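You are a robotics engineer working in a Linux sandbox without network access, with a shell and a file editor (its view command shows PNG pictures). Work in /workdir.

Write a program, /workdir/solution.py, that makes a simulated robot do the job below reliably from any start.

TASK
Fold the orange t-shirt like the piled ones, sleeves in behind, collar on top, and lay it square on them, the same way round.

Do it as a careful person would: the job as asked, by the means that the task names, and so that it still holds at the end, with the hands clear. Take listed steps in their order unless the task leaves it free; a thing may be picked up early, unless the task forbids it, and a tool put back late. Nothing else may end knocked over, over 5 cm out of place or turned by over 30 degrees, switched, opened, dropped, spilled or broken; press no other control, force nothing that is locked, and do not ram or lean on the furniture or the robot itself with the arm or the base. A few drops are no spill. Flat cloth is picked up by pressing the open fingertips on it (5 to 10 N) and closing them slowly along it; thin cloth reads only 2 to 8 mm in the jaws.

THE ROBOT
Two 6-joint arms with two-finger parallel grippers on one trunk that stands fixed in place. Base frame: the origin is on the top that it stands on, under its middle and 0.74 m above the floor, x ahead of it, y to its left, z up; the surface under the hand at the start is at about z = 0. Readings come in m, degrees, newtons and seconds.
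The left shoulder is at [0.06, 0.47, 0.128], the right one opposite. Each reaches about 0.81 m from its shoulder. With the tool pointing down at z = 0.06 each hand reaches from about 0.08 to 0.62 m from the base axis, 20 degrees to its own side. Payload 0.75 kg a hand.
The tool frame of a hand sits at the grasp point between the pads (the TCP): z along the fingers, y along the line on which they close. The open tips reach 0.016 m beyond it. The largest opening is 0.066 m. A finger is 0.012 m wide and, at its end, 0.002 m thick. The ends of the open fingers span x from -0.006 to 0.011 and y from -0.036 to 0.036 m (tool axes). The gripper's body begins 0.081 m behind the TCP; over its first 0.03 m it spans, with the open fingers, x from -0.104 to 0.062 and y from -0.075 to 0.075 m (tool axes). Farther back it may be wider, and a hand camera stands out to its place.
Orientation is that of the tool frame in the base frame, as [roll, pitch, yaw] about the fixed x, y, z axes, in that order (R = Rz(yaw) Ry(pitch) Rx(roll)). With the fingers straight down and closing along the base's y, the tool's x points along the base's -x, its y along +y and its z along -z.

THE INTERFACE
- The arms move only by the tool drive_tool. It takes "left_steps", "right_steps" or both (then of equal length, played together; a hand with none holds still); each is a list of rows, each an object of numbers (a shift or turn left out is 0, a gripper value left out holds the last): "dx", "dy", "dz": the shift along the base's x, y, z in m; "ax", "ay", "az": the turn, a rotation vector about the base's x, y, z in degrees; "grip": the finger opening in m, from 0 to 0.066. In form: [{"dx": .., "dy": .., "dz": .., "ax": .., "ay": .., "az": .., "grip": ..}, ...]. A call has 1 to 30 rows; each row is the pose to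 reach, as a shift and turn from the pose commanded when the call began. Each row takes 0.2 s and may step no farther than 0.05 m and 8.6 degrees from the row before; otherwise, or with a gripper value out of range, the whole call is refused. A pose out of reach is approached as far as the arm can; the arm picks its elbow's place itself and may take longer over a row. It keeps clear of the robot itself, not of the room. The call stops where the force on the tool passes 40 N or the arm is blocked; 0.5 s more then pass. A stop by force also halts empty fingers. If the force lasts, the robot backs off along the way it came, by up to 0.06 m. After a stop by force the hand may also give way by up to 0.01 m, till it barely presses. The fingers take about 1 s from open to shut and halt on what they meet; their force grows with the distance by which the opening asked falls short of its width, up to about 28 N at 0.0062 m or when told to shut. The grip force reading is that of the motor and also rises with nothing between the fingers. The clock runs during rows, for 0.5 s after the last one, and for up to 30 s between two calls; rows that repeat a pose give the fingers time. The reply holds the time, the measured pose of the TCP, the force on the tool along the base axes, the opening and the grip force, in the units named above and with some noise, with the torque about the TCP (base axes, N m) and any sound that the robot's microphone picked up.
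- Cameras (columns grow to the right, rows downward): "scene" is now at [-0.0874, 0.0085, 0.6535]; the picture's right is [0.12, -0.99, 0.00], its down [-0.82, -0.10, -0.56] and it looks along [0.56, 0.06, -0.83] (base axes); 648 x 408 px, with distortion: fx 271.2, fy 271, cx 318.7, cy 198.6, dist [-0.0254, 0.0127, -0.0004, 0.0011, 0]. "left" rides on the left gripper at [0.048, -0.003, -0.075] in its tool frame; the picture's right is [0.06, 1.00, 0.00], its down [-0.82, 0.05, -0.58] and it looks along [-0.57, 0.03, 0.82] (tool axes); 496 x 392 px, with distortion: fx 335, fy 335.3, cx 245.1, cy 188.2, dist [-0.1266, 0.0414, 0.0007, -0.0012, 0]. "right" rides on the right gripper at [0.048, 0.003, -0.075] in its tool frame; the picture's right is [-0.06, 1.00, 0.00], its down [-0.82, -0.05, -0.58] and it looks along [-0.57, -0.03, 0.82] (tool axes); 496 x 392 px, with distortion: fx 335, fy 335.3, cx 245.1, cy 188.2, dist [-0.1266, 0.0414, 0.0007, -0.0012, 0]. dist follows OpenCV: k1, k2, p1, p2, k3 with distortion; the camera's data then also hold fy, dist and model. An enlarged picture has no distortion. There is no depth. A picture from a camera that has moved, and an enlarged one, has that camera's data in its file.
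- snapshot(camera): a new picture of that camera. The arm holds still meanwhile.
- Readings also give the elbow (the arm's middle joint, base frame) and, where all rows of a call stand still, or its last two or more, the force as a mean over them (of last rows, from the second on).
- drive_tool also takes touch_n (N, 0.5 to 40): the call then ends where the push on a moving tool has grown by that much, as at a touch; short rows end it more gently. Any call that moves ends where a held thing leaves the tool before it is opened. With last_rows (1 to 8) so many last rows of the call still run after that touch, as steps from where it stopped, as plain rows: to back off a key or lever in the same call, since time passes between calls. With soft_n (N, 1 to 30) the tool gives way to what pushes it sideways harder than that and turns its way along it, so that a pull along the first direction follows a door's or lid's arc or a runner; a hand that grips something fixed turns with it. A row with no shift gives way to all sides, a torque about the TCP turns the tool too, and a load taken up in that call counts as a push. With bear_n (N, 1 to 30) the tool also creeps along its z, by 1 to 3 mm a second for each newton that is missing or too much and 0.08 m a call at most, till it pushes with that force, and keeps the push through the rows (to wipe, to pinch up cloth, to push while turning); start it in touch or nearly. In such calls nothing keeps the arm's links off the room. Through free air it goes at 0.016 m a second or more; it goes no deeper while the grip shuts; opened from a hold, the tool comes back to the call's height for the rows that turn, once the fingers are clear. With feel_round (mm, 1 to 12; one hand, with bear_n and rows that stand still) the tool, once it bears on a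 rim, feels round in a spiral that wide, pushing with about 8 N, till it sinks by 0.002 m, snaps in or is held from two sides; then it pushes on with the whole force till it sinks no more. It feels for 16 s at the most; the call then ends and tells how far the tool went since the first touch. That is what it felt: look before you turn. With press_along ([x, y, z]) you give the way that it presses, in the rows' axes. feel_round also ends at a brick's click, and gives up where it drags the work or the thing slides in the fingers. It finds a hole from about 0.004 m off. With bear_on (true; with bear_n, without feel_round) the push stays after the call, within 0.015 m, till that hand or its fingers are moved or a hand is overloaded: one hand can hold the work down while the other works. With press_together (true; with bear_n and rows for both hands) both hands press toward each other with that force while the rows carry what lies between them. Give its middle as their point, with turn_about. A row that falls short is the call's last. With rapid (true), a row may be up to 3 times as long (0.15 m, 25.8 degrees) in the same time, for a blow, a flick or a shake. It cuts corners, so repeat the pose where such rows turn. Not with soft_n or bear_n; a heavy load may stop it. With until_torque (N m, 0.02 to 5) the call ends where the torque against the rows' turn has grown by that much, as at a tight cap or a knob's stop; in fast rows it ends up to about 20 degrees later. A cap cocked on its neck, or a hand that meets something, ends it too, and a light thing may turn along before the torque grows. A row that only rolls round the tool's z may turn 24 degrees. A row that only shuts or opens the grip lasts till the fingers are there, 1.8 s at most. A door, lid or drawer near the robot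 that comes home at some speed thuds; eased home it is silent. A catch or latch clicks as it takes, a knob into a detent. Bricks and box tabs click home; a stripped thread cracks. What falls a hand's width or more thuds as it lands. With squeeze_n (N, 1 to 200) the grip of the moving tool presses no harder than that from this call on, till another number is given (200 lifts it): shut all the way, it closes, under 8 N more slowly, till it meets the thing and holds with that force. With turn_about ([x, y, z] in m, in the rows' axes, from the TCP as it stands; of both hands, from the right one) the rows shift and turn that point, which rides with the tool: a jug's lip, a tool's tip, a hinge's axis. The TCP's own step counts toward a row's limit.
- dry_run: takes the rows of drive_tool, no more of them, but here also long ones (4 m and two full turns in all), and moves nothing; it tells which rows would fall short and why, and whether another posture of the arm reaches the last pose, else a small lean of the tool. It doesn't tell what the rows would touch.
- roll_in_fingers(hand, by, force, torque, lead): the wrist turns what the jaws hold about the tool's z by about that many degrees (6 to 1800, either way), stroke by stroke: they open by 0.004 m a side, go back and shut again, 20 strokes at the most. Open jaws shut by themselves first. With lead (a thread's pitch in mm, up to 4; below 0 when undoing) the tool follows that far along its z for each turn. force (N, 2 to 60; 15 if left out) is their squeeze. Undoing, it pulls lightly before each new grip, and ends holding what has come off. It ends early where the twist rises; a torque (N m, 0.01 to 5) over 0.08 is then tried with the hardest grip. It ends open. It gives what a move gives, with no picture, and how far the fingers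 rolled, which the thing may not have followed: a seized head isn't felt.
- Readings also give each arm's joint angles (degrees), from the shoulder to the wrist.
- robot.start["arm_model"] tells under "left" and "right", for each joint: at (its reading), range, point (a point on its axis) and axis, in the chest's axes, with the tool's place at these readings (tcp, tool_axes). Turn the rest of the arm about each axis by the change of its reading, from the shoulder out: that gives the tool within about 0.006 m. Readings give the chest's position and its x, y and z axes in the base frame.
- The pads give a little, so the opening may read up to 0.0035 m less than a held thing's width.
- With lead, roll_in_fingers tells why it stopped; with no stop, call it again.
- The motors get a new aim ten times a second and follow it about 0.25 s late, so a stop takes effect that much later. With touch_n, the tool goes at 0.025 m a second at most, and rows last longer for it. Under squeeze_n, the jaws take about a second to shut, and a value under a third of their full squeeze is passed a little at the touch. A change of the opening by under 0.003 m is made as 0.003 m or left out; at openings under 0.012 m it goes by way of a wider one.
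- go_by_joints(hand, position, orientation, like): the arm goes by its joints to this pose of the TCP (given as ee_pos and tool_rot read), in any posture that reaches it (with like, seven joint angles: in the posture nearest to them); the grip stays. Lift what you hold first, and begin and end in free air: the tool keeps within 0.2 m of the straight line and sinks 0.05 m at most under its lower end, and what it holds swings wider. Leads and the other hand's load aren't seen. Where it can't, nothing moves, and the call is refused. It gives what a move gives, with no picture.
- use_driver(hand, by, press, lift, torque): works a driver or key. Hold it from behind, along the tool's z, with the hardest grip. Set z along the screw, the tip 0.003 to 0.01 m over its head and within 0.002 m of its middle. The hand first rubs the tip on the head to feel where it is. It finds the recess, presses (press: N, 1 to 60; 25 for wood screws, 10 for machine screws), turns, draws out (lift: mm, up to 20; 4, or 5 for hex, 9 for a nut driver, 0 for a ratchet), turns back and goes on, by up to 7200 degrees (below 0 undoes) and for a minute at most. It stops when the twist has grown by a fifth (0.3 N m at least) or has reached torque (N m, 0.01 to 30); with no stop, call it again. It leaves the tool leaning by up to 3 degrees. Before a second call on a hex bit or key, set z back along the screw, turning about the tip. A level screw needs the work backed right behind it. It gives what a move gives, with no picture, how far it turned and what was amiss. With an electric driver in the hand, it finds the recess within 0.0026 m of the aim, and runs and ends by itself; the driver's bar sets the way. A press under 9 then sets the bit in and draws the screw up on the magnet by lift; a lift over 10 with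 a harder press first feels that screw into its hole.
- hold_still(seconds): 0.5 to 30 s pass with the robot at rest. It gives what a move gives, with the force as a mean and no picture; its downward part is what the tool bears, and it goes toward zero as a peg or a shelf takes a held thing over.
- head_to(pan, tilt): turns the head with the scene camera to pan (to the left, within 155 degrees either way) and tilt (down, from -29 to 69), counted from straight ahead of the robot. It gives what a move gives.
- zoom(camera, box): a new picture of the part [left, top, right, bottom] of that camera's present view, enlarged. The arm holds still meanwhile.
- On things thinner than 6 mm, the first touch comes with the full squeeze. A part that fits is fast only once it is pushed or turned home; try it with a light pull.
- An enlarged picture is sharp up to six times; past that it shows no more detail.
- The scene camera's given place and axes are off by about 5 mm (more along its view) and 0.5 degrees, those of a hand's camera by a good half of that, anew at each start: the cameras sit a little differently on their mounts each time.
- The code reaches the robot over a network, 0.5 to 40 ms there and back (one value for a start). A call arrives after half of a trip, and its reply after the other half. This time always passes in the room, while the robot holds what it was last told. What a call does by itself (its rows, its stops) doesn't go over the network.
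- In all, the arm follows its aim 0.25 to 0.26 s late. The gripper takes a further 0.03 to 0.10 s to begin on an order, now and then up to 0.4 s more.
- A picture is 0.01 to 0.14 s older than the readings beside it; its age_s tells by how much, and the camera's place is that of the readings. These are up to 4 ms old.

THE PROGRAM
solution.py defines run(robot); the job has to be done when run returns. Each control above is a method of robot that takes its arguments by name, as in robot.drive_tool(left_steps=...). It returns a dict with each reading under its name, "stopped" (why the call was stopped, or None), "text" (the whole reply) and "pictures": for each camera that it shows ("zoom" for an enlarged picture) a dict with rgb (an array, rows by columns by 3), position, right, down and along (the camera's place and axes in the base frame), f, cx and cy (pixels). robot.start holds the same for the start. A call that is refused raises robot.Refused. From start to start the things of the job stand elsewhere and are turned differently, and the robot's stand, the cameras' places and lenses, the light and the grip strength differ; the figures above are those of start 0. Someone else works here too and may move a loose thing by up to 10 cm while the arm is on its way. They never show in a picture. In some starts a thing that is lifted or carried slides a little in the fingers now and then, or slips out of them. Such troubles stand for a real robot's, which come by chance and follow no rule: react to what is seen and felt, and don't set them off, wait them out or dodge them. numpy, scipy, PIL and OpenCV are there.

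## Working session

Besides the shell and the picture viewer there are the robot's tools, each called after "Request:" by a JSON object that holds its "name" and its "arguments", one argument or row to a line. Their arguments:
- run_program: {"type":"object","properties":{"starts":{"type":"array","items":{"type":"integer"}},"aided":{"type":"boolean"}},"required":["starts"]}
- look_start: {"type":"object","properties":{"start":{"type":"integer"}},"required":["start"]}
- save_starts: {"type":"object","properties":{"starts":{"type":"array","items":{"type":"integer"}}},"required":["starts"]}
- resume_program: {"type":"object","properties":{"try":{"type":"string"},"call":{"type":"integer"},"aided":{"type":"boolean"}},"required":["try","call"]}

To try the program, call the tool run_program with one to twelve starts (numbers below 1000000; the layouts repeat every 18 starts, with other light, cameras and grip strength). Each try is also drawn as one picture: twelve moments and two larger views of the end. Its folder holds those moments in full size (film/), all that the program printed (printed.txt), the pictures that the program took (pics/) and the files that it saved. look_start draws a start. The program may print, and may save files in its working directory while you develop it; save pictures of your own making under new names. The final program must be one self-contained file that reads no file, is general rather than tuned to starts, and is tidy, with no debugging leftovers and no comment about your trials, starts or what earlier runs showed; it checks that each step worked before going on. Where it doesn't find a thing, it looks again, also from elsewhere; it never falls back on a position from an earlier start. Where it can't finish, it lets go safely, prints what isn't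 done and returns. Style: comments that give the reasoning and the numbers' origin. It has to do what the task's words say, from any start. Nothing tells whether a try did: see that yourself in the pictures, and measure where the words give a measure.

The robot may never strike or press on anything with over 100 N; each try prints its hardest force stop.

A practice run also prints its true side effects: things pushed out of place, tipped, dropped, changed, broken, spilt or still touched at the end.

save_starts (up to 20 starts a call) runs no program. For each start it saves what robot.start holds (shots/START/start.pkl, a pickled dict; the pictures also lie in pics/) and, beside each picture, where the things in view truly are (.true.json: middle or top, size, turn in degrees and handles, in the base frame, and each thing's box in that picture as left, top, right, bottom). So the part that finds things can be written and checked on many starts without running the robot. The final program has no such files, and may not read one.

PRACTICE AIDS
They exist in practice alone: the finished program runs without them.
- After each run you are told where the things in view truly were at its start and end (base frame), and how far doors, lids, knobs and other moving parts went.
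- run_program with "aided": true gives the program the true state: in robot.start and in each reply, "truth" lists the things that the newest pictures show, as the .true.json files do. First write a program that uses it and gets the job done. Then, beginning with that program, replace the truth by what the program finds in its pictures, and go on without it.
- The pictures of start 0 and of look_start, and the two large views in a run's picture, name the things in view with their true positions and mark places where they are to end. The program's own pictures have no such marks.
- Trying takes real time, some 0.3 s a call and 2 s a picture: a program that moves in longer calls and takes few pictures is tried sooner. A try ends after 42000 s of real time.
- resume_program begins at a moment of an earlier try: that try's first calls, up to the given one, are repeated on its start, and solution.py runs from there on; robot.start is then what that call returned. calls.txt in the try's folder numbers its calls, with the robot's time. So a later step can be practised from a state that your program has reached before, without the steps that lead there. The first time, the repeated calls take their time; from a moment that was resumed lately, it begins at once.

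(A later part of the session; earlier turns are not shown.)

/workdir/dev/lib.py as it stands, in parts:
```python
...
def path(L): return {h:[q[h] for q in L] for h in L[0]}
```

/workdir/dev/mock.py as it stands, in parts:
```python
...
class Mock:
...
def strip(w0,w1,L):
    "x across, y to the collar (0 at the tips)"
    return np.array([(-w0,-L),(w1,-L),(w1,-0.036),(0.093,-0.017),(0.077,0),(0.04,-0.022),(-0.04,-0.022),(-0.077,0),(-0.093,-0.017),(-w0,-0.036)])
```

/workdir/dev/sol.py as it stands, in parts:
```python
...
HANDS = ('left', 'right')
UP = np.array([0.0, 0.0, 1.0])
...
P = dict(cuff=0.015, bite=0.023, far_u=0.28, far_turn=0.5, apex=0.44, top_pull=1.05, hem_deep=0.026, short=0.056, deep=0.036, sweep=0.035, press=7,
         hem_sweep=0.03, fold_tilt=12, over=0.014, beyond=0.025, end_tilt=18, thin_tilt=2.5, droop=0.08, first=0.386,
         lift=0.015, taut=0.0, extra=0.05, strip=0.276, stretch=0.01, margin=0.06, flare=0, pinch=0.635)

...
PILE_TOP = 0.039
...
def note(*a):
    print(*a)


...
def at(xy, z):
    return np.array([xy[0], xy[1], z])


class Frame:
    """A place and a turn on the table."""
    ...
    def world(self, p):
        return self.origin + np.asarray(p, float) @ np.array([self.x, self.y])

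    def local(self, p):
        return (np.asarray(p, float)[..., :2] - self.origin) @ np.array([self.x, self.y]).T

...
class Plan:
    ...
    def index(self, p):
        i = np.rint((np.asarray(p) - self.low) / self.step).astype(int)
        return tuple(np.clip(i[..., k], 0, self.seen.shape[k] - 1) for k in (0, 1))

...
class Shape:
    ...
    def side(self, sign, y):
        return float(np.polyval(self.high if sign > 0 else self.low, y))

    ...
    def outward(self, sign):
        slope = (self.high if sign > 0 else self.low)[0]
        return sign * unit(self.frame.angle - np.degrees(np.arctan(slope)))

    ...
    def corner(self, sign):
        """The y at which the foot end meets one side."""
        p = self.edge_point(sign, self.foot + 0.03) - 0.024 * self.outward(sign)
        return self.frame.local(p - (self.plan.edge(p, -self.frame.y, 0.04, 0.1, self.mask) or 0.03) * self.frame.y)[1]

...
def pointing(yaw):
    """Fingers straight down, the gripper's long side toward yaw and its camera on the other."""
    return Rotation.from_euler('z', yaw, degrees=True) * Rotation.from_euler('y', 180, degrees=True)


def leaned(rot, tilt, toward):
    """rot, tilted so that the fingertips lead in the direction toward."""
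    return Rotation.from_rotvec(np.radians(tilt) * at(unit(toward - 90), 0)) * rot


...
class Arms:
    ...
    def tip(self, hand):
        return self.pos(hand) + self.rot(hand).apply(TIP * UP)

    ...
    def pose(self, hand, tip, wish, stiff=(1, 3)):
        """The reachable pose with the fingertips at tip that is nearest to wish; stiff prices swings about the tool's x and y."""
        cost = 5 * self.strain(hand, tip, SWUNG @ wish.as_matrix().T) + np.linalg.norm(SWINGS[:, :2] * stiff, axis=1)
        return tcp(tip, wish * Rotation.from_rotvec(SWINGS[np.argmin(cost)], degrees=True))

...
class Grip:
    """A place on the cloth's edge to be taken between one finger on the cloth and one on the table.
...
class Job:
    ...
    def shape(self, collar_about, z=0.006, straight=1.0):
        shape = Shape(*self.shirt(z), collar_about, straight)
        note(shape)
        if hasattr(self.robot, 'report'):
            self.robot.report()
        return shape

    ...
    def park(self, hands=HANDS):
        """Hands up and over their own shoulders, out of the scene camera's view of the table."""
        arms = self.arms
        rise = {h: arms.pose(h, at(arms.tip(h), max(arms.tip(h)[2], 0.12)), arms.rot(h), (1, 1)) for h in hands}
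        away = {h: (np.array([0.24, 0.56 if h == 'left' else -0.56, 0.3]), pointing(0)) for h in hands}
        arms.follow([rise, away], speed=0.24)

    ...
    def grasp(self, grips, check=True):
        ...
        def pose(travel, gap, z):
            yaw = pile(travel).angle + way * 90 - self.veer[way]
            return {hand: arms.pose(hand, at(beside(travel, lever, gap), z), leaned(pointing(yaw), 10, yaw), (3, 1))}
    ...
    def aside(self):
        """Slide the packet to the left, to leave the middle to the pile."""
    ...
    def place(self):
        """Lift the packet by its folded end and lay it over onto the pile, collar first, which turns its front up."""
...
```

```bash
cd /workdir && sed -n 860,1400p dev/sol.py
```

```text
        edge = np.polyfit(x[near], head[near], 1)
        out = frame.angle + np.clip(90 + np.degrees(np.arctan(edge[0])), 45, 65)
        yaws = {top: out - 90, hem: frame.angle + 90}
        self.grasp({top: Grip(frame.world((station, np.polyval(edge, station))), unit(out), pointing(yaws[top])),
                    hem: Grip(shape.edge_point(1, shape.corner(1) + 0.018), shape.outward(1), pointing(yaws[hem]), -frame.y)})
        # The width aimed at is the pile's; at the shoulder it gives way by half to keeping the collar in the middle.
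        y = shape.collar[1] - 0.04
        aim = {top: (shape.collar[0] - shape.side(-1, y)) / 2 + 0.75 * P['strip'], hem: P['strip']}
        ends = frame.world([(shape.side(-1, y) + aim[top], y), (shape.side(-1, shape.foot) + aim[hem], shape.foot)])
        line = Frame(ends[0], azimuth(ends[0] - ends[1]) - 90)
        held = {h: line.local(arms.tip(h)) for h in HANDS}
        # Folding mirrors the sleeve's slanting edge in the fold line, and its hand turns along.
        turn = {top: 2 * wrap(line.angle - out) * P['far_turn'], hem: 0.0}
        pull = {top: P['top_pull'], hem: 0.87}
        note('  flap', held, turn, aim)
        more = dict.fromkeys(HANDS, 0.0)

        def tips(across, up, part):
            """Hands at those shares of their flap's width from the fold line and above the table, part of the way through their turn."""
            place = lambda h: line.world((across * held[h][0] * (pull[h] if across < 0 else 1) - more[h], held[h][1]))
            return {h: arms.pose(h, at(place(h), 0.018 + up * held[h][0]), pointing(yaws[h] + part * turn[h]), (1, 1)) for h in HANDS}
        self.carry([tips(0.95, 0.15, 0.05), tips(0.55, 0.55, 0.25), tips(0, 0.8, 0.5), tips(-0.35, 0.45, 0.75), tips(-0.6, 0.13, 1)])
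        # The flap is stopped short, as it can be drawn farther but not pushed back. The fold's loop spreads 0.004 when let go.
        width = self.widths(line, -0.27, 0.0, np.arange(-0.06, -0.62, -0.03))
        for h, y in ((top, -0.06), (hem, -0.6)):
            excess = 0.15 * held[h][0] if width is None else np.polyval(width, y) + 0.004 - aim[h]
            more[h] = float(np.clip(2 * excess, 0, 0.6 * held[h][0]))
        note('  more', more, width)
        self.carry([tips(-0.6, 0, 1)])
        self.release(HANDS)

    def line_up(self):
        """Slide the strip to the left, until both hands reach its hem."""
        goal = Frame((0.305, -0.035), -4)
        for distance, angle in ((0.02, 4), (0.045, 8), (0.06, 10)):
            shape = self.shape(90)
            if shape.width(0) > 0.33:
                raise Failed('the sides are not folded in')
            now = Frame(shape.frame.world(((shape.side(1, shape.foot) + shape.side(-1, shape.foot)) / 2, shape.foot)), shape.frame.angle)
            if now.near(goal, distance, angle):
                return
            self.slide(now, goal, {'left': (0, shape.length - 0.12), 'right': (0, 0.05)}, 0.012, float(np.clip(SHIRT_LENGTH - shape.length, 0.005, 0.03)))

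    @staticmethod
    def collar_line(plan, frame, guess, stations, reach):
        """The x in frame of the collar's tips, from the shirt's upper edge at those stations; None if too little of it shows."""
        found = [plan.edge(frame.world((guess - np.interp(abs(u), *HEAD.T), u)), frame.x, reach, reach) for u in stations]
        found = [f for f in found if f is not None]
        note('  collar line', round(guess, 3), np.round(found, 3))
        return guess + np.median(found) if len(found) >= 3 else None

    def halve(self):
        """Fold the hem up to just below the shoulders."""
        arms = self.arms
        shape = self.shape(86)
        if shape.length < 0.58:
            raise Failed('the shirt does not lie at full length')
        along, wish, grips = shape.frame.y, pointing(shape.frame.angle), {}
        for h, sign in zip(HANDS, (-1, 1)):
            y = shape.corner(sign)
            grips[h] = Grip(shape.frame.world((shape.side(sign, y + 0.04) - sign * 0.022, y)), -along, wish, shape.outward(sign), 0.022, P['hem_deep'], 9)
        self.grasp(grips)
        frame = Frame((arms.tip('left') + arms.tip('right')) / 2, azimuth(along))
        side = {h: frame.local(arms.tip(h))[1] for h in HANDS}
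        tips = lambda x, z, stiff=(1, 3): {h: arms.pose(h, at(frame.world((x, side[h])), z), wish, stiff) for h in HANDS}
        # Lifting the hem up and to the right tows the collar back into the right hand's reach.
        apex, back = P['apex'], -0.22 - frame.origin[1]
        self.carry([tips(-0.01, 0.05), tips(0.6 * back, 0.5 * apex), tips(back, apex)])
        guess = back + 0.389
        picture = self.picture()
        collar = self.collar_line(Plan(picture, 0.006), frame, guess, np.arange(-0.12, 0.121, 0.015), 0.1) or guess
        # The towed end strays sideways, so the frame is turned about the hands to point at it. Its folded sides are 0.03 thick.
        plan = Plan(picture, 0.015)
        sides = [[plan.edge(frame.world((collar - below, sign * 0.135)), sign * frame.y, 0.07, 0.07) for below in np.arange(0.055, 0.12, 0.01)]
                 for sign in (1, -1)]
        strays = [(left - right) / 2 for left, right in zip(*sides) if None not in (left, right)]
        turned = frame.angle + np.degrees(np.median(strays or [0.0]) / (collar - 0.06 - back))
        note('  strays', np.round(strays, 3), round(turned - frame.angle, 1))
        frame = Frame(frame.world((back, 0)) - back * unit(turned), turned)
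        goal = collar - P['short']
        self.carry([tips(goal - 0.33, 0.33), tips(goal - 0.16, 0.19, (1, 2)), tips(goal - 0.035, 0.06, (1, 1))])
        seen = [self.collar_line(self.close_up(h, frame.world((collar, side[h]))), frame, collar, side[h] + np.sign(side[h]) * np.arange(-0.06, 0.011, 0.01), 0.04)
                for h in HANDS]
        goal = np.mean([c for c in seen if c is not None] or [collar]) - P['short']
        self.carry([tips(goal, 0.024, (1, 1))], 0.1)
        self.release(HANDS, at(P['hem_sweep'] * along, 0.01))

    def packet(self, collar_about):
        shape = self.shape(collar_about, 0.012)
        if not 0.3 < shape.length < 0.42:
            raise Failed('the shirt is not folded to the size of the pile')
        return shape

    def aside(self):
        """Slide the packet to the left, to leave the middle to the pile."""
        goal = Frame((0.315, 0.262), 13)
        for distance, angle in ((0.02, 4), (0.04, 9), (0.05, 12)):
            frame = self.packet(95).frame
            if frame.near(goal, distance, angle):
                return
            self.slide(frame, goal, {'left': (0.06, 0.095), 'right': (-0.06, -0.12)}, 0.018)

    def fetch(self):
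        self.move_pile(in_reach_of_both, 1.5)

    def place(self):
        """Lift the packet by its folded end and lay it over onto the pile, collar first, which turns its front up."""
        arms = self.arms
        self.find_pile()
        pile = self.top_shirt
        shape = self.packet(103)
        frame, deep, margin = shape.frame, P['deep'], P['margin']
        apart = np.interp(margin, (0.03, 0.045, 0.06, 0.075), (10, 16, 22, 28))
        sign = {'left': 1, 'right': -1}
        # The grippers' long sides face each other, so the hands lean apart.
        wish = lambda h, angle, apart: leaned(pointing(angle + 90 + sign[h] * 90), apart, angle + 90 + sign[h] * 90)
        grips = {}
        for h in HANDS:
            y = shape.corner(sign[h])
            grips[h] = Grip(frame.world((shape.side(sign[h], y + 0.04) - sign[h] * margin, y)), -frame.y, wish(h, frame.angle, apart if h == 'left' else max(apart, 24)),
                            shape.outward(sign[h]), margin, deep, P['fold_tilt'])
        self.grasp(grips)
        start = Frame((arms.tip('left') + arms.tip('right')) / 2, frame.angle)
        span = np.linalg.norm(arms.tip('left') - arms.tip('right'))
        lean = {h: np.degrees(np.arcsin(-sign[h] * arms.rot(h).apply(UP)[:2] @ frame.x)) for h in HANDS}
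        note('  lean', lean, span)
        hang = shape.length - deep

        def tips(where, y, z, tilt=0.0, part=1.0):
            rot = lambda h: leaned(wish(h, where.angle, lean[h] + part * P['flare']), tilt, where.angle - 90)
            return {h: arms.pose(h, at(where.world((sign[h] * (span + part * P['stretch']) / 2, y)), z), rot(h)) for h in HANDS}
        high = hang + PILE_TOP + 0.035
        self.carry([tips(start, 0.01, 0.06, 0, 0), tips(start, 0.07, 0.24, 0, 0), tips(start, 0.1, high, 0, 0)])
        # The arm hides too much of the pile now for a fine measure, but not for seeing that it has been moved.
        before = self.pile
        if not self.find_pile().near(before, 0.02, 6):
            note('  PILE MOVED')
            pile = self.top_shirt
        end = Frame(pile.world((PILE_FOOT + deep - P['over'], 0)), pile.angle + 90)
        # The collar is set down a little too far out, so that the last of the laying draws the shirt taut.
        first, last = Frame(start.world((0, 0.1)), start.angle), Frame(end.world((0, -hang - P['beyond'])), end.angle)
        self.carry([tips(first.toward(last, f), 0, high, 0, f) for f in (0.25, 0.5, 0.75, 1)], 0.15)
        self.picture()
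        over = lambda x, z: tips(end, -x, PILE_TOP + z, P['end_tilt'])
        self.pile_top = 0.06
        self.carry([over(hang + P['beyond'] - 0.01, hang + 0.005), over(0.83 * hang, 0.9 * hang), over(0.52 * hang, 0.63 * hang),
                    over(0.2 * hang, 0.31 * hang), over(0.035, 0.06)], 0.12)
        # From here the hands' own cameras see the pile's foot, free of the errors of the arms' readings.
        foot = {}
        for h in HANDS:
            plan = self.close_up(h, pile.world((PILE_FOOT, sign[h] * 0.11)), 0.03)
            found = [plan.edge(pile.world((PILE_FOOT, sign[h] * v)), -pile.x, 0.03, 0.035) for v in np.arange(0.07, 0.125, 0.01)]
            foot[h] = [f for f in found if f is not None]
        note('  foot', {h: np.round(f, 3) for h, f in foot.items()})
        beyond = np.mean([np.median(f) for f in foot.values() if f] or [0.0])
        self.carry([over(-beyond, 0.018)], 0.1)
        self.top_shirt = pile
        self.picture()
        for h in HANDS:
            self.picture(h)
        self.release(HANDS, at(-P['sweep'] * pile.x, 0.006))

    def restore(self):
        """Push the pile back to where it stood: well within the 0.05 and 30 degrees allowed."""
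        if self.home:
            self.move_pile(around(self.home, 0.026, 14), 1.6)

    def let_go(self):
        """Set down whatever is held and take the hands away."""
        arms = self.arms
        holding = [h for h in HANDS if 0.0008 < arms.width(h) < 0.011]
        if holding:
            arms.follow([{h: arms.pose(h, at(arms.tip(h), min(arms.tip(h)[2], 0.1)), arms.rot(h), (1, 1)) for h in holding}], speed=0.15)
        self.release(HANDS)

    def attempt(self, step):
        for left in (2, 1, 0):
            try:
                return step()
            except Again as why:
                note('AGAIN', step.__name__, why)
                if not left:
                    raise
                self.let_go()


def run(robot):
    job = Job(robot)
    job.park()
    try:
        for step in (job.make_room, job.first_side, job.smooth, job.second_side, job.line_up, job.halve, job.aside, job.fetch, job.place):
            job.attempt(step)
    except Failed as why:
        note(f'Not done: the shirt is not folded and on the pile; {why}.')
        job.let_go()
    if hasattr(robot, 'placed'):
        robot.placed(job)
    try:
        job.attempt(job.restore)
    except Failed as why:
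        note(f'Not done: the pile is not back in its place; {why}.')
        job.let_go()
```

```bash
cd /workdir && cat dev/t2.py && cat dev/mock.py && cat dev/wrap_016.py && cat dev/sol_common.py && cat dev/rig.py
```

```text
import sys; sys.path.insert(0,'/workdir/dev')
import mock,sol,rig; from sol import *
rig.log=print
half=np.array([(-0.143,-0.63),(0.2485,-0.63),(0.2485,-0.25),(0.31,-0.25),(0.373,-0.11),(0.214,0),(0.093,0.043),(0.077,0.06),(0.04,0.038),(-0.04,0.038),(-0.077,0.06),(-0.093,0.043),(-0.143,0.025)])
sleeve=np.array([(-0.1,0),(-0.2,-0.08),(-0.17,-0.22),(-0.1,-0.25)])
for v,pile in [(dict(margin=0.03,flare=15),Frame((0.47,-0.68),-19)),(dict(margin=0.045,flare=15,pinch=0.7),Frame((0.39,-0.645),19)),(dict(margin=0.06,flare=12),Frame((0.44,-0.41),0)),(dict(margin=0.075,flare=0,droop=0.05),Frame((0.345,-0.6),-19)),(dict(margin=0.06,flare=0),Frame((0.497,-0.54),-3))]:
    P.update(v); print('=====',v)
    m=mock.Mock(); job=Job(rig.Spy(m) if len(sys.argv)>1 else m); m.pile=[(pile.world(PILED),0.039)]
    m.polys=[(Frame((0.44,-0.22 if pile.origin[1]<-0.5 else -0.02),5).world(LOOSE),0.006)]
    old,olds=job.slide,job.shove
    def slide(now,goal,*a,**k):
        old(now,goal,*a,**k); m.polys=[(goal.world(now.local(q)),z) for q,z in m.polys]
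        if len(a)>2 and now is goal: m.polys=[(f.world(half),0.006),(f.world(sleeve),0.006)]
    def shove(*a):
        goal=olds(*a); m.pile=[(goal.world(PILED),m.pile[0][1]),(goal.world(PILED),0.005),(goal.world(PILED),0.02)]; return goal
    job.slide,job.shove=slide,shove
    oldr=job.release
    def release(*a):
        oldr(*a)
        if sys._getframe(1).f_code.co_name=='smooth': m.polys=[(f.world(half),0.006),(f.world(sleeve),0.006)]
    job.release=release
    job.park(); job.make_room(); job.first_side(); print('-- second')
    f=Frame((0.308,0.26),0); m.polys=[(f.world(half*[1,0.96]),0.006),(f.world(sleeve),0.006)]; job.smooth(); m.polys.pop(); job.second_side(); print('-- halve')
    m.polys=[(Frame((0.308,0.35),0).world(mock.strip(0.143,0.143,0.69)),0.006)]; job.line_up(); job.halve()
    m.polys=[(Frame((0.32,0.17),-4).world(mock.strip(0.14,0.14,0.35)),0.006)]
    for n in ('aside','fetch','place','restore'):
        print('--',n); getattr(job,n)()
        if n=='place': m.polys=[]; m.pile[0]=(m.pile[0][0],0.06)
    print('t',m.t)
import sys,pickle,numpy as np,cv2
sys.path.insert(0,'/workdir/dev')
from scipy.spatial.transform import Rotation as Rot
def ik(sh,p,R):
    w=p-R.apply([0,0,0.2])-sh; az=np.arctan2(w[1],w[0]); r=np.hypot(w[0],w[1]); d=np.linalg.norm(w); a,b=0.306,0.30
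    if d>a+b-0.005: return 'far %.3f'%d
    el=np.degrees(np.pi-np.arccos((a*a+b*b-d*d)/(2*a*b))); up=np.arctan2(w[2],r)+np.arccos((a*a+d*d-b*b)/(2*a*d))
    j2=90-np.degrees(up)-10   # from vertical, approx offset
    fa=up-np.radians(el); f=np.array([np.cos(az)*np.cos(fa),np.sin(az)*np.cos(fa),np.sin(fa)]); z=R.apply([0,0,1])
    j6=np.degrees(np.arccos(np.clip(f@z,-1,1)))
    side=np.array([-np.sin(az),np.cos(az),0]); n=np.cross(f,z); n/=np.linalg.norm(n)+1e-9
    j5=np.degrees(np.arctan2(np.cross(side,n)@f,side@n)); y=R.apply([0,1,0]); j7=np.degrees(np.arctan2(np.cross(n,y)@z,n@y))
    out=[]
    if j6>120: out.append('pitch %.0f'%j6)
    if j6<15: out.append('wrist straight %.0f'%j6)
    if abs(j7)>160: out.append('roll %.0f'%j7)
    if abs(j5)>120: out.append('j5 %.0f'%j5)
    if j2<-70 or el>165: out.append('j2 %.0f el %.0f'%(j2,el))
    return ' '.join(out)
BALLS=np.array([(-0.09,0,-0.112,0.03),(-0.05,0,-0.13,0.018),(0.05,0,-0.078,0.014)]+[(x,y,-0.093,0.018) for x in(-0.02,0.02) for y in(-0.06,-0.03,0,0.03,0.06)]+[(0,0,z,0.032) for z in(-0.13,-0.165,-0.2)]+[(0,0,-0.04,0.022)])
def balls(sh,p,R):
    w=p-R.apply([0,0,0.2])-sh; az=np.arctan2(w[1],w[0]); r=np.hypot(w[0],w[1]); d=min(np.linalg.norm(w),0.6); a,b=0.306,0.30
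    up=np.arctan2(w[2],r)+np.arccos((a*a+d*d-b*b)/(2*a*d)); el=a*np.array([np.cos(az)*np.cos(up),np.sin(az)*np.cos(up),np.sin(up)])
    arm=[(*(sh+el+(w-el)*f),0.035) for f in np.linspace(0,1,8)]
    return np.vstack([np.c_[p+R.apply(BALLS[:,:3]),BALLS[:,3]],arm])
class Mock:
    class Refused(Exception): pass
    def __init__(s,n=8):
        s.start=pickle.load(open(f'/workdir/shots/{n}/start.pkl','rb')); s.t=0; s.polys=[]
        s.p={h:np.array(s.start[h+'_ee_pos']) for h in('left','right')}; s.R={h:Rot.from_euler('xyz',s.start[h+'_tool_rot'],degrees=True) for h in s.p}
        s.w=dict.fromkeys(s.p,0.066); s.f=dict.fromkeys(s.p,0); s.head=(0,50)
    def reply(s):
        r=dict(stopped=None,text='',t=round(s.t,1))
        for h in s.p: r.update({h+'_ee_pos':s.p[h].copy(),h+'_tool_rot':s.R[h].as_euler('xyz',degrees=True),h+'_width':s.w[h],h+'_gripper_force':28,h+'_wrist_force':[0,0,s.f[h]]})
        return r
    def head_to(s,pan,tilt): s.head=(pan,tilt); s.t+=1; return s.reply()
    def zoom(s,**k): return s.reply()
    def hold_still(s,seconds): s.t+=seconds; return s.reply()
    def drive_tool(s,**k):
        import traceback
        who='.'.join([f.name for f in traceback.extract_stack()[-6:-1] if f.name not in('drive','follow','still','<module>')][-2:])
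        SH={h:np.array([0.06,0.47 if h=='left' else -0.47,0.128]) for h in s.p}
        base={h:(s.p[h],s.R[h]) for h in s.p}; hs=[h for h in s.p if k.get(h+'_steps')]; n=len(k[hs[0]+'_steps']); assert n<=30
        bad={h:[] for h in s.p}; gap=(9,); pole=(9,); low=(9,); own=(9,)
        for i in range(n):
            for h in hs:
                r=k[h+'_steps'][i]; p0,R0=base[h]
                p=p0+[r.get(a,0) for a in('dx','dy','dz')]; R=Rot.from_rotvec([r.get(a,0) for a in('ax','ay','az')],degrees=True)*R0
                assert np.linalg.norm(p-s.p[h])<=0.05 and np.degrees((R*s.R[h].inv()).magnitude())<=8.6
                s.p[h],s.R[h]=p,R
                if 'grip' in r: assert 0<=r['grip']<=0.066; s.w[h]=max(r['grip'],0.0025)
                e=ik(SH[h],p,R)
                if e: bad[h].append(f'{p.round(2)} {e}')
                s.f[h]=k.get('bear_n',0)
            B={h:balls(SH[h],s.p[h],s.R[h]) for h in s.p}; L,R_=B['left'],B['right']
            d=np.linalg.norm(L[:,None,:3]-R_[None,:,:3],axis=-1)-L[:,None,3]-R_[None,:,3]
            gap=min(gap,(round(d.min(),3),np.unravel_index(d.argmin(),d.shape),tuple(s.p['left'].round(2)),tuple(s.p['right'].round(2))))
            for h in hs:
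                d=np.hypot(B[h][:,0],B[h][:,1])-B[h][:,3]-np.where(B[h][:,2]<0.12,0.055,0.03); pole=min(pole,(round(d.min(),3),h,int(d.argmin()),tuple(s.p[h].round(2))))
                d=np.linalg.norm(B[h][:16,:3]-np.c_[np.tile(SH[h][:2],(16,1)),np.clip(B[h][:16,2],0,0.2)],axis=1)-B[h][:16,3]-0.06; own=min(own,(round(d.min(),3),h,int(d.argmin()),tuple(s.p[h].round(2))))
                d=B[h][:13,2]-B[h][:13,3]; low=min(low,(round(d.min(),3),h,int(d.argmin()),tuple(s.p[h].round(2))))
        f=lambda t:str(t).replace('np.float64','').replace('np.int64','')
        for h in hs:
            if bad[h]: print('   !!',who,h,len(bad[h]),bad[h][0],'...',bad[h][-1])
        if gap[0]<0.035: print('   !! gap',who,f(gap))
        if pole[0]<0.03: print('   !! pole',who,f(pole))
        if own[0]<0.03: print('   !! own base',who,f(own))
        if low[0]<0.03: print('   !! low',who,f(low))
        s.t+=0.5+0.2*n; return s.reply()
    def snapshot(s,camera):
        c=dict(s.start['pictures'][camera])
        if camera=='scene':
            R=Rot.from_euler('ZY',s.head,degrees=True); c.update(along=R.apply([1,0,0]),right=R.apply([0,-1,0]),down=R.apply([0,0,-1]))
        else:
            R=s.R[camera]; c.update(position=s.p[camera]+R.apply([0.048,0,-0.075]),right=R.apply([0,1,0]),down=R.apply([-0.819,0,-0.574]),along=R.apply([-0.574,0,0.819]))
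        c.pop('dist'); H,W=c['rgb'].shape[:2]; u,v=np.meshgrid(np.arange(W),np.arange(H))
        d=c['along']+((u-c['cx'])/c['f'])[...,None]*c['right']+((v-c['cy'])/c['fy'])[...,None]*c['down']
        im=np.full((H,W,3),200,np.uint8)
        for poly,z in s.polys+getattr(s,'pile',[]):
            m=np.zeros((2400,2400),np.uint8); cv2.fillPoly(m,[((np.array(poly)+1.2)*1000).astype(np.int32)],1)
            t=(z-c['position'][2])/np.minimum(d[...,2],-1e-3); q=np.clip(((c['position']+t[...,None]*d)[...,:2]+1.2)*1000,0,2399).astype(int)
            im[m[q[...,1],q[...,0]]>0]=(200,100,52)
        c['rgb']=im; r=s.reply(); r['pictures']={camera:c}; return r
def strip(w0,w1,L):
    "x across, y to the collar (0 at the tips)"
    return np.array([(-w0,-L),(w1,-L),(w1,-0.036),(0.093,-0.017),(0.077,0),(0.04,-0.022),(-0.04,-0.022),(-0.077,0),(-0.093,-0.017),(-w0,-0.036)])
import sys; sys.path.insert(0,'/workdir/dev')
import rig, sol_016 as sol, traceback, numpy as np
V={12:dict(),
   15:dict(stretch=0.01),
   2:dict(deep=0.034,short=0.05),
   13:dict(deep=0.046,sweep=0.046,hands_at=0.123),
   6:dict(taut=0.01,stretch=0.01,deep=0.034,short=0.05),
   11:dict(bite=0.016),
   3:dict(bite=0.024,deep=0.046,sweep=0.046,hands_at=0.123,stretch=0.01),
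   5:dict(taut=-0.01,margin=0.026),
   7:dict(taut=0.01,fold_tilt=8),
   9:dict(s=0.172,end_tilt=28,stretch=0.005),
   14:dict(droop=0.05,lift=0.0,short=0.05,stretch=0.005),
   16:dict(s=0.16,margin=0.038,stretch=0.005)}
def run(robot):
    n=rig.start_no(); sol.note=rig.log; sol.P.update(V.get(n%18,{})); rig.log(V.get(n%18,{}))
    spy=rig.Spy2(robot)
    try: sol.run(spy)
    except Exception: rig.log(traceback.format_exc())
    spy.snapshot(camera='scene')
import numpy as np
def placed(spy,job,log):
    import sys; sol=sys.modules[type(job).__module__]
    spy.head_to(pan=-15,tilt=50); spy.snapshot(camera='scene'); f=job.top_shirt
    log('PLACED pile',f,spy.piles)
    for t in spy.now:
        if 'folded' not in t['name']:
            log('   top_z',t['top_z'],'neck',np.round(f.local(t['neck']),3).tolist(),'corners',np.round(f.local(t['corners']),3).tolist(),'own',np.round(f.local(t['own_corners']),3).tolist())
    if job.pile_top>0.05:
        spy.zoom(camera='scene',box=[210,100,450,320])
        arms=job.arms
        arms.follow([{'right':arms.pose('right',sol.at(f.world((-0.02,-0.2)),0.3),sol.pointing(f.angle+90),(1,1))}],speed=0.24,grip=0.066); spy.snapshot(camera='right'); job.park(['right'])
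        arms.follow([{'left':arms.pose('left',sol.at(f.world((0,0.27)),0.2),sol.pointing(f.angle-90),(1,1))}],speed=0.24,grip=0.066); spy.snapshot(camera='left'); job.park(['left'])
import sys,os,time,traceback,numpy as np
sys.path.insert(0,'/workdir/dev')
def log(*a):
    with open('log.txt','a') as f: print(*a,file=f)
def start_no(): return int(os.getcwd().split('start')[-1].split('_')[0])
class Spy:
    """logs every call"""
    def __init__(s,r): s._r=r; s.start=r.start; s.Refused=r.Refused; s.t0=time.time(); s.n=0; s.truth={}; s.piles=''
    def __getattr__(s,name):
        f=getattr(s._r,name)
        def g(**k):
            r=f(**k); s.n+=1
            for t in r.get('truth',[]): s.truth.setdefault(t['name'],t)
            if r.get('truth'): s.piles=[(t['centre'],t['yaw']+90) for t in r['truth'] if 'folded' in t['name']]
            who=[fr.name for fr in traceback.extract_stack()[-6:-1] if fr.name not in('drive','follow','still','run','<dictcomp>','<module>','picture')][-2:]
            if name=='drive_tool':
                hs=[h for h in('left','right') if h+'_steps' in k]
                log(f"{s.n:3d} {'.'.join(who):22s} t={r['t']} ({time.time()-s.t0:.0f}s)",' | '.join(f"{h[0].upper()} {np.round(np.array(r[h+'_ee_pos'])*1000).astype(int)} Fz {r[h+'_wrist_force'][2]} w {r[h+'_width']*1000:.1f}/{r[h+'_gripper_force']:.0f}" for h in hs),r['stopped'] or '')
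                extra=[l for l in r['text'].split('\n') if l and not l.startswith(('t:','left_','right_','chest','head','stopped')) and 'joints allow' not in l and 'stops so far' not in l]
                if extra: log('      >',' '.join(extra)[:260])
            elif name in('snapshot','zoom'): log(f"{s.n:3d}   [{k['camera'] if name=='snapshot' else 'zoom'}]")
            return r
        return g

class Spy2(Spy):
    """adds truth reports"""
    def snapshot(s,**k):
        r=Spy.__getattr__(s,'snapshot')(**k)
        if k['camera']=='scene':
            s.now=r.get('truth',[])
            p=sorted((t for t in s.now if 'folded' in t['name']),key=lambda t:-t['centre'][2])
            s.piles=[(t['centre'][:2],t['yaw']+90) for t in p]
        return r
    def report(s):
        for t in s.now:
            if 'folded' not in t['name']: log('   TRUE',{k:t.get(k) for k in('top_z','neck','corners','own_corners')})
    def placed(s,job):
        import sol_common as c
        c.placed(s,job,log)
```

```bash
cd /workdir && cat > dev/t4.py <<'EOF'
# only aside..place in the mock
import sys; sys.path.insert(0,'/workdir/dev')
import mock,sol,rig; from sol import *
rig.log=print
import ast
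for v in ast.literal_eval(sys.argv[1]):
  for pile in (Frame((0.37,-0.162),11),Frame((0.39,-0.18),20)):
    P.update(v); print('=====',v,pile)
    m=mock.Mock(); job=Job(m); m.pile=[(pile.world(PILED),0.039),(pile.world(PILED),0.005),(pile.world(PILED),0.02)]
    job.pile=pile
    g=Frame(P.get('gxy',(0.315,0.262)),P.get('gang',13))
    m.polys=[(Frame(g.world((0,0.19)),g.angle).world(mock.strip(0.14,0.14,0.35)),0.006)]
    job.park(); job.place()
EOF
timeout 550 python dev/t4.py "[{'margin':0.045,'flare':0},{'margin':0.06,'flare':0},{'margin':0.075,'flare':0}]" 2>&1 | grep -E '!!|^t|Error|Failed|=====|lean|Shape'
```

```text
===== {'margin': 0.045, 'flare': 0} Frame([ 0.37  -0.162], 11.0)
Shape Frame([0.31  0.265], 13.1) length 0.347 widths 0.279 0.280 collar->low 0.144 ->high 0.136 notch 0.021 area 0.093
   !! pole grasp.aim ((0.024), 'right', 24, ((0.16), (0.04), (0.14)))
   !! gap grasp.touch_down ((0.031), ((0), (0)), ((0.45), (0.13), (0.05)), ((0.25), (0.09), (0.05)))
   !! gap grasp.touch_down ((0.031), ((0), (0)), ((0.45), (0.13), (0.02)), ((0.25), (0.09), (0.02)))
   !! gap touch_down.bear ((0.031), ((0), (0)), ((0.45), (0.13), (0.02)), ((0.25), (0.09), (0.02)))
   !! gap place.grasp ((0.031), ((0), (0)), ((0.45), (0.13), (0.02)), ((0.25), (0.09), (0.02)))
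  lean {'left': np.float64(10.000000000000009), 'right': np.float64(24.0)} 0.18682409173365447
   !! gap place.carry ((0.031), ((0), (0)), ((0.44), (0.14), (0.05)), ((0.25), (0.1), (0.05)))
   !! pole place.release ((0.016), 'left', 22, ((0.15), (-0.1), (0.08)))
   !! pole place.release ((0.016), 'left', 22, ((0.15), (-0.1), (0.11)))
   !! pole release.park ((0.016), 'left', 22, ((0.15), (-0.1), (0.14)))
   !! own base release.park ((0.022), 'right', 12, ((0.2), (-0.36), (0.17)))
===== {'margin': 0.045, 'flare': 0} Frame([ 0.39 -0.18], 20.0)
Shape Frame([0.31  0.265], 13.1) length 0.347 widths 0.279 0.280 collar->low 0.144 ->high 0.136 notch 0.021 area 0.093
   !! pole grasp.aim ((0.024), 'right', 24, ((0.16), (0.04), (0.14)))
   !! gap grasp.touch_down ((0.031), ((0), (0)), ((0.45), (0.13), (0.05)), ((0.25), (0.09), (0.05)))
   !! gap grasp.touch_down ((0.031), ((0), (0)), ((0.45), (0.13), (0.02)), ((0.25), (0.09), (0.02)))
   !! gap touch_down.bear ((0.031), ((0), (0)), ((0.45), (0.13), (0.02)), ((0.25), (0.09), (0.02)))
   !! gap place.grasp ((0.031), ((0), (0)), ((0.45), (0.13), (0.02)), ((0.25), (0.09), (0.02)))
  lean {'left': np.float64(10.000000000000009), 'right': np.float64(24.0)} 0.18682409173365447
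   !! gap place.carry ((0.031), ((0), (0)), ((0.44), (0.14), (0.05)), ((0.25), (0.1), (0.05)))
   !! pole place.release ((0.014), 'left', 22, ((0.16), (-0.15), (0.08)))
   !! pole place.release ((0.012), 'left', 22, ((0.16), (-0.15), (0.11)))
   !! pole release.park ((0.012), 'left', 22, ((0.16), (-0.15), (0.14)))
===== {'margin': 0.06, 'flare': 0} Frame([ 0.37  -0.162], 11.0)
Shape Frame([0.31  0.265], 13.1) length 0.347 widths 0.279 0.280 collar->low 0.144 ->high 0.136 notch 0.021 area 0.093
   !! gap grasp.touch_down ((0.006), ((0), (0)), ((0.43), (0.13), (0.05)), ((0.27), (0.1), (0.05)))
   !! gap grasp.touch_down ((0.006), ((0), (0)), ((0.43), (0.13), (0.02)), ((0.27), (0.1), (0.02)))
   !! gap touch_down.bear ((0.006), ((0), (0)), ((0.43), (0.13), (0.02)), ((0.27), (0.1), (0.02)))
   !! gap place.grasp ((0.006), ((0), (0)), ((0.43), (0.13), (0.02)), ((0.27), (0.1), (0.02)))
  lean {'left': np.float64(13.00000000000001), 'right': np.float64(24.0)} 0.15482250221090732
   !! gap place.carry ((0.006), ((0), (0)), ((0.43), (0.14), (0.05)), ((0.27), (0.1), (0.05)))
   !! gap place.carry ((0.031), ((0), (0)), ((0.49), (0.04), (0.39)), ((0.46), (-0.13), (0.4)))
   !! gap place.carry ((0.016), ((0), (0)), ((0.23), (-0.1), (0.11)), ((0.26), (-0.27), (0.11)))
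   !! gap place.carry ((0.016), ((0), (0)), ((0.19), (-0.11), (0.07)), ((0.22), (-0.28), (0.07)))
   !! gap place.release ((0.016), ((0), (0)), ((0.19), (-0.11), (0.07)), ((0.22), (-0.28), (0.07)))
   !! gap place.release ((0.016), ((0), (0)), ((0.15), (-0.12), (0.08)), ((0.19), (-0.29), (0.08)))
   !! pole place.release ((0.017), 'left', 22, ((0.15), (-0.12), (0.08)))
   !! gap place.release ((0.024), ((0), (0)), ((0.15), (-0.12), (0.11)), ((0.19), (-0.29), (0.11)))
   !! pole place.release ((0.017), 'left', 22, ((0.15), (-0.12), (0.11)))
   !! gap release.park ((0.031), ((0), (0)), ((0.15), (-0.12), (0.14)), ((0.19), (-0.29), (0.14)))
   !! pole release.park ((0.018), 'left', 22, ((0.15), (-0.12), (0.14)))
===== {'margin': 0.06, 'flare': 0} Frame([ 0.39 -0.18], 20.0)
Shape Frame([0.31  0.265], 13.1) length 0.347 widths 0.279 0.280 collar->low 0.144 ->high 0.136 notch 0.021 area 0.093
   !! gap grasp.touch_down ((0.006), ((0), (0)), ((0.43), (0.13), (0.05)), ((0.27), (0.1), (0.05)))
   !! gap grasp.touch_down ((0.006), ((0), (0)), ((0.43), (0.13), (0.02)), ((0.27), (0.1), (0.02)))
   !! gap touch_down.bear ((0.006), ((0), (0)), ((0.43), (0.13), (0.02)), ((0.27), (0.1), (0.02)))
   !! gap place.grasp ((0.006), ((0), (0)), ((0.43), (0.13), (0.02)), ((0.27), (0.1), (0.02)))
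  lean {'left': np.float64(13.00000000000001), 'right': np.float64(24.0)} 0.15482250221090732
   !! gap place.carry ((0.006), ((0), (0)), ((0.43), (0.14), (0.05)), ((0.27), (0.1), (0.05)))
===== {'margin': 0.075, 'flare': 0} Frame([ 0.37  -0.162], 11.0)
Shape Frame([0.31  0.265], 13.1) length 0.347 widths 0.279 0.280 collar->low 0.144 ->high 0.136 notch 0.021 area 0.093
   !! pole grasp.aim ((0.014), 'right', 24, ((0.16), (0.04), (0.14)))
   !! pole grasp.aim ((0.027), 'right', 24, ((0.17), (0.05), (0.11)))
   !! gap grasp.touch_down ((0.002), ((0), (0)), ((0.42), (0.13), (0.05)), ((0.28), (0.1), (0.05)))
   !! gap grasp.touch_down ((0.002), ((0), (0)), ((0.42), (0.13), (0.02)), ((0.28), (0.1), (0.02)))
   !! gap touch_down.bear ((0.002), ((0), (0)), ((0.42), (0.13), (0.02)), ((0.28), (0.1), (0.02)))
   !! gap place.grasp ((0.002), ((0), (0)), ((0.42), (0.13), (0.02)), ((0.28), (0.1), (0.02)))
  lean {'left': np.float64(19.00000000000002), 'right': np.float64(28.000000000000014)} 0.12487589730160448
   !! gap place.carry ((0.002), ((0), (0)), ((0.42), (0.14), (0.05)), ((0.28), (0.11), (0.05)))
   !! gap place.carry ((0.012), ((0), (0)), ((0.23), (-0.12), (0.11)), ((0.26), (-0.26), (0.11)))
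   !! gap place.carry ((0.012), ((0), (0)), ((0.19), (-0.12), (0.07)), ((0.22), (-0.27), (0.07)))
   !! gap place.release ((0.012), ((0), (0)), ((0.19), (-0.12), (0.07)), ((0.22), (-0.27), (0.07)))
   !! gap place.release ((0.012), ((0), (0)), ((0.16), (-0.13), (0.08)), ((0.18), (-0.27), (0.08)))
   !! pole place.release ((0.018), 'left', 22, ((0.16), (-0.13), (0.08)))
   !! gap place.release ((0.016), ((0), (0)), ((0.16), (-0.13), (0.11)), ((0.18), (-0.27), (0.11)))
   !! pole place.release ((0.018), 'left', 22, ((0.16), (-0.13), (0.11)))
   !! gap release.park ((0.02), ((0), (0)), ((0.16), (-0.13), (0.14)), ((0.18), (-0.27), (0.14)))
   !! pole release.park ((0.019), 'left', 22, ((0.16), (-0.13), (0.14)))
===== {'margin': 0.075, 'flare': 0} Frame([ 0.39 -0.18], 20.0)
Shape Frame([0.31  0.265], 13.1) length 0.347 widths 0.279 0.280 collar->low 0.144 ->high 0.136 notch 0.021 area 0.093
   !! pole grasp.aim ((0.014), 'right', 24, ((0.16), (0.04), (0.14)))
   !! pole grasp.aim ((0.027), 'right', 24, ((0.17), (0.05), (0.11)))
   !! gap grasp.touch_down ((0.002), ((0), (0)), ((0.42), (0.13), (0.05)), ((0.28), (0.1), (0.05)))
   !! gap grasp.touch_down ((0.002), ((0), (0)), ((0.42), (0.13), (0.02)), ((0.28), (0.1), (0.02)))
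   !! gap touch_down.bear ((0.002), ((0), (0)), ((0.42), (0.13), (0.02)), ((0.28), (0.1), (0.02)))
   !! gap place.grasp ((0.002), ((0), (0)), ((0.42), (0.13), (0.02)), ((0.28), (0.1), (0.02)))
  lean {'left': np.float64(19.00000000000002), 'right': np.float64(28.000000000000014)} 0.12487589730160448
   !! gap place.carry ((0.002), ((0), (0)), ((0.42), (0.14), (0.05)), ((0.28), (0.11), (0.05)))
   !! gap place.carry ((0.024), ((0), (0)), ((0.49), (0.04), (0.39)), ((0.48), (-0.11), (0.4)))
   !! pole place.release ((0.018), 'left', 22, ((0.17), (-0.18), (0.08)))
   !! pole place.release ((0.016), 'left', 22, ((0.17), (-0.18), (0.14)))
   !! pole release.park ((0.016), 'left', 22, ((0.17), (-0.18), (0.14)))
```

```bash
cd /workdir && python - <<'EOF'
s=open('dev/sol.py').read()
old=s[s.index("        apart = np.interp(margin, (0.03"):s.index("        high = hang + PILE_TOP + 0.035")]
new='''        apart = np.interp(margin, (0.03, 0.045, 0.06, 0.075), (10, 16, 22, 28))
        sign = {'left': 1, 'right': -1}
        grips = {}
        for h in HANDS:
            # The grippers' long sides face each other, so the hands lean apart. Turned a little, both do so nearer to their shoulders.
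            yaw = frame.angle + 90 + sign[h] * 90 + P['askew']
            y = shape.corner(sign[h])
            grips[h] = Grip(frame.world((shape.side(sign[h], y + 0.04) - sign[h] * margin, y)), -frame.y,
                            leaned(pointing(yaw), apart if h == 'left' else max(apart, 24), yaw), shape.outward(sign[h]), margin, deep, P['fold_tilt'])
        self.grasp(grips)
        start = Frame((arms.tip('left') + arms.tip('right')) / 2, frame.angle)
        span = np.linalg.norm(arms.tip('left') - arms.tip('right'))
        held = {h: leaned(arms.rot(h), P['fold_tilt'], frame.angle - 90) for h in HANDS}
        note('  lean', {h: np.round(np.degrees(np.arcsin(Frame((0, 0), frame.angle).local(held[h].apply(UP))))) for h in HANDS}, span)
        hang = shape.length - deep

        def tips(where, y, z, tilt=0.0, part=1.0):
            turn = Rotation.from_euler('z', where.angle - frame.angle, degrees=True)
            rot = lambda h: leaned(leaned(turn * held[h], part * P['flare'], where.angle + 90 + sign[h] * 90), tilt, where.angle - 90)
            return {h: arms.pose(h, at(where.world((sign[h] * (span + part * P['stretch']) / 2, y)), z), rot(h)) for h in HANDS}
'''
s=s.replace(old,new).replace("flare=0, pinch","flare=0, askew=15, pinch")
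open('dev/sol.py','w').write(s)
EOF
timeout 550 python dev/t4.py "[{'margin':0.06,'flare':0,'askew':15},{'margin':0.075,'flare':0,'askew':15},{'margin':0.075,'flare':0,'askew':22},{'margin':0.045,'flare':12,'askew':10}]" 2>&1 | grep -E '!!|^t|Error|Failed|=====|lean' | cut -c1-150
```

```text
===== {'margin': 0.06, 'flare': 0, 'askew': 15} Frame([ 0.37  -0.162], 11.0)
  lean {'left': array([-21.,  -6.]), 'right': array([23.,  6.])} 0.1568913537011841
   !! gap place.carry ((0.03), ((0), (0)), ((0.42), (0.17), (0.15)), ((0.26), (0.13), (0.15)))
   !! pole place.release ((0.0), 'left', 23, ((0.15), (-0.11), (0.08)))
   !! pole place.release ((0.0), 'left', 23, ((0.15), (-0.11), (0.11)))
   !! pole release.park ((0.0), 'left', 23, ((0.15), (-0.11), (0.14)))
   !! own base release.park ((0.028), 'right', 12, ((0.2), (-0.36), (0.18)))
===== {'margin': 0.06, 'flare': 0, 'askew': 15} Frame([ 0.39 -0.18], 20.0)
  lean {'left': array([-21.,  -6.]), 'right': array([23.,  6.])} 0.1568913537011841
   !! gap place.carry ((0.03), ((0), (0)), ((0.42), (0.17), (0.15)), ((0.26), (0.13), (0.15)))
   !! pole place.release ((0.02), 'left', 22, ((0.17), (-0.16), (0.08)))
   !! pole place.release ((0.022), 'left', 22, ((0.17), (-0.16), (0.11)))
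   !! pole release.park ((0.025), 'left', 22, ((0.17), (-0.16), (0.14)))
===== {'margin': 0.075, 'flare': 0, 'askew': 15} Frame([ 0.37  -0.162], 11.0)
   !! gap grasp.touch_down ((0.03), ((0), (0)), ((0.42), (0.13), (0.05)), ((0.28), (0.1), (0.05)))
   !! gap grasp.touch_down ((0.03), ((0), (0)), ((0.42), (0.13), (0.02)), ((0.28), (0.1), (0.02)))
   !! gap touch_down.bear ((0.03), ((0), (0)), ((0.42), (0.13), (0.02)), ((0.28), (0.1), (0.02)))
   !! gap place.grasp ((0.03), ((0), (0)), ((0.42), (0.13), (0.02)), ((0.28), (0.1), (0.02)))
  lean {'left': array([-27.,  -7.]), 'right': array([27.,  6.])} 0.12591385093465188
   !! gap place.carry ((0.026), ((0), (0)), ((0.41), (0.17), (0.15)), ((0.28), (0.13), (0.14)))
   !! pole place.carry ((0.024), 'left', 23, ((0.18), (-0.12), (0.07)))
   !! pole place.release ((0.024), 'left', 23, ((0.18), (-0.12), (0.07)))
   !! pole place.release ((-0.007), 'left', 23, ((0.15), (-0.13), (0.08)))
   !! pole place.release ((-0.007), 'left', 23, ((0.15), (-0.13), (0.11)))
   !! pole release.park ((-0.007), 'left', 23, ((0.15), (-0.13), (0.14)))
   !! own base release.park ((0.029), 'right', 12, ((0.2), (-0.35), (0.18)))
===== {'margin': 0.075, 'flare': 0, 'askew': 15} Frame([ 0.39 -0.18], 20.0)
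   !! gap grasp.touch_down ((0.03), ((0), (0)), ((0.42), (0.13), (0.05)), ((0.28), (0.1), (0.05)))
   !! gap grasp.touch_down ((0.03), ((0), (0)), ((0.42), (0.13), (0.02)), ((0.28), (0.1), (0.02)))
   !! gap touch_down.bear ((0.03), ((0), (0)), ((0.42), (0.13), (0.02)), ((0.28), (0.1), (0.02)))
   !! gap place.grasp ((0.03), ((0), (0)), ((0.42), (0.13), (0.02)), ((0.28), (0.1), (0.02)))
  lean {'left': array([-27.,  -7.]), 'right': array([27.,  6.])} 0.12591385093465188
   !! gap place.carry ((0.026), ((0), (0)), ((0.41), (0.17), (0.15)), ((0.28), (0.13), (0.14)))
   !! pole place.release ((0.008), 'left', 22, ((0.17), (-0.18), (0.08)))
   !! pole place.release ((0.01), 'left', 22, ((0.17), (-0.18), (0.11)))
   !! pole release.park ((0.012), 'left', 22, ((0.17), (-0.18), (0.13)))
===== {'margin': 0.075, 'flare': 0, 'askew': 22} Frame([ 0.37  -0.162], 11.0)
   !! gap grasp.touch_down ((0.032), ((0), (0)), ((0.42), (0.13), (0.05)), ((0.28), (0.1), (0.05)))
   !! gap grasp.touch_down ((0.032), ((0), (0)), ((0.42), (0.13), (0.02)), ((0.28), (0.1), (0.02)))
   !! gap touch_down.bear ((0.032), ((0), (0)), ((0.42), (0.13), (0.02)), ((0.28), (0.1), (0.02)))
   !! gap place.grasp ((0.032), ((0), (0)), ((0.42), (0.13), (0.02)), ((0.28), (0.1), (0.02)))
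  lean {'left': array([-26., -10.]), 'right': array([26., 10.])} 0.1258990733590219
   !! gap place.carry ((0.027), ((0), (0)), ((0.41), (0.17), (0.15)), ((0.28), (0.13), (0.14)))
   !! gap place.carry ((0.031), ((0), (0)), ((0.49), (0.03), (0.39)), ((0.47), (-0.12), (0.4)))
   !! pole place.carry ((0.015), 'left', 23, ((0.18), (-0.12), (0.07)))
   !! pole place.release ((0.015), 'left', 23, ((0.18), (-0.12), (0.07)))
   !! pole place.release ((-0.014), 'left', 23, ((0.15), (-0.13), (0.08)))
   !! pole place.release ((-0.014), 'left', 23, ((0.15), (-0.13), (0.11)))
   !! pole release.park ((-0.014), 'left', 23, ((0.15), (-0.13), (0.14)))
===== {'margin': 0.075, 'flare': 0, 'askew': 22} Frame([ 0.39 -0.18], 20.0)
   !! gap grasp.touch_down ((0.032), ((0), (0)), ((0.42), (0.13), (0.05)), ((0.28), (0.1), (0.05)))
   !! gap grasp.touch_down ((0.032), ((0), (0)), ((0.42), (0.13), (0.02)), ((0.28), (0.1), (0.02)))
   !! gap touch_down.bear ((0.032), ((0), (0)), ((0.42), (0.13), (0.02)), ((0.28), (0.1), (0.02)))
   !! gap place.grasp ((0.032), ((0), (0)), ((0.42), (0.13), (0.02)), ((0.28), (0.1), (0.02)))
  lean {'left': array([-26., -10.]), 'right': array([26., 10.])} 0.1258990733590219
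   !! gap place.carry ((0.027), ((0), (0)), ((0.41), (0.17), (0.15)), ((0.28), (0.13), (0.14)))
   !! pole place.release ((0.016), 'left', 22, ((0.17), (-0.18), (0.08)))
   !! pole place.release ((0.017), 'left', 22, ((0.17), (-0.18), (0.11)))
   !! pole release.park ((0.019), 'left', 22, ((0.17), (-0.18), (0.14)))
===== {'margin': 0.045, 'flare': 12, 'askew': 10} Frame([ 0.37  -0.162], 11.0)
  lean {'left': array([-13.,  -2.]), 'right': array([24.,  4.])} 0.18684275548825105
   !! pole place.release ((0.006), 'left', 23, ((0.15), (-0.1), (0.08)))
   !! pole place.release ((0.006), 'left', 23, ((0.15), (-0.1), (0.11)))
   !! pole release.park ((0.006), 'left', 23, ((0.15), (-0.1), (0.14)))
   !! own base release.park ((0.01), 'right', 12, ((0.2), (-0.35), (0.17)))
===== {'margin': 0.045, 'flare': 12, 'askew': 10} Frame([ 0.39 -0.18], 20.0)
  lean {'left': array([-13.,  -2.]), 'right': array([24.,  4.])} 0.18684275548825105
   !! pole place.release ((0.004), 'left', 22, ((0.16), (-0.15), (0.08)))
   !! pole place.release ((0.002), 'left', 22, ((0.16), (-0.15), (0.11)))
   !! pole release.park ((0.002), 'left', 22, ((0.16), (-0.15), (0.14)))
```

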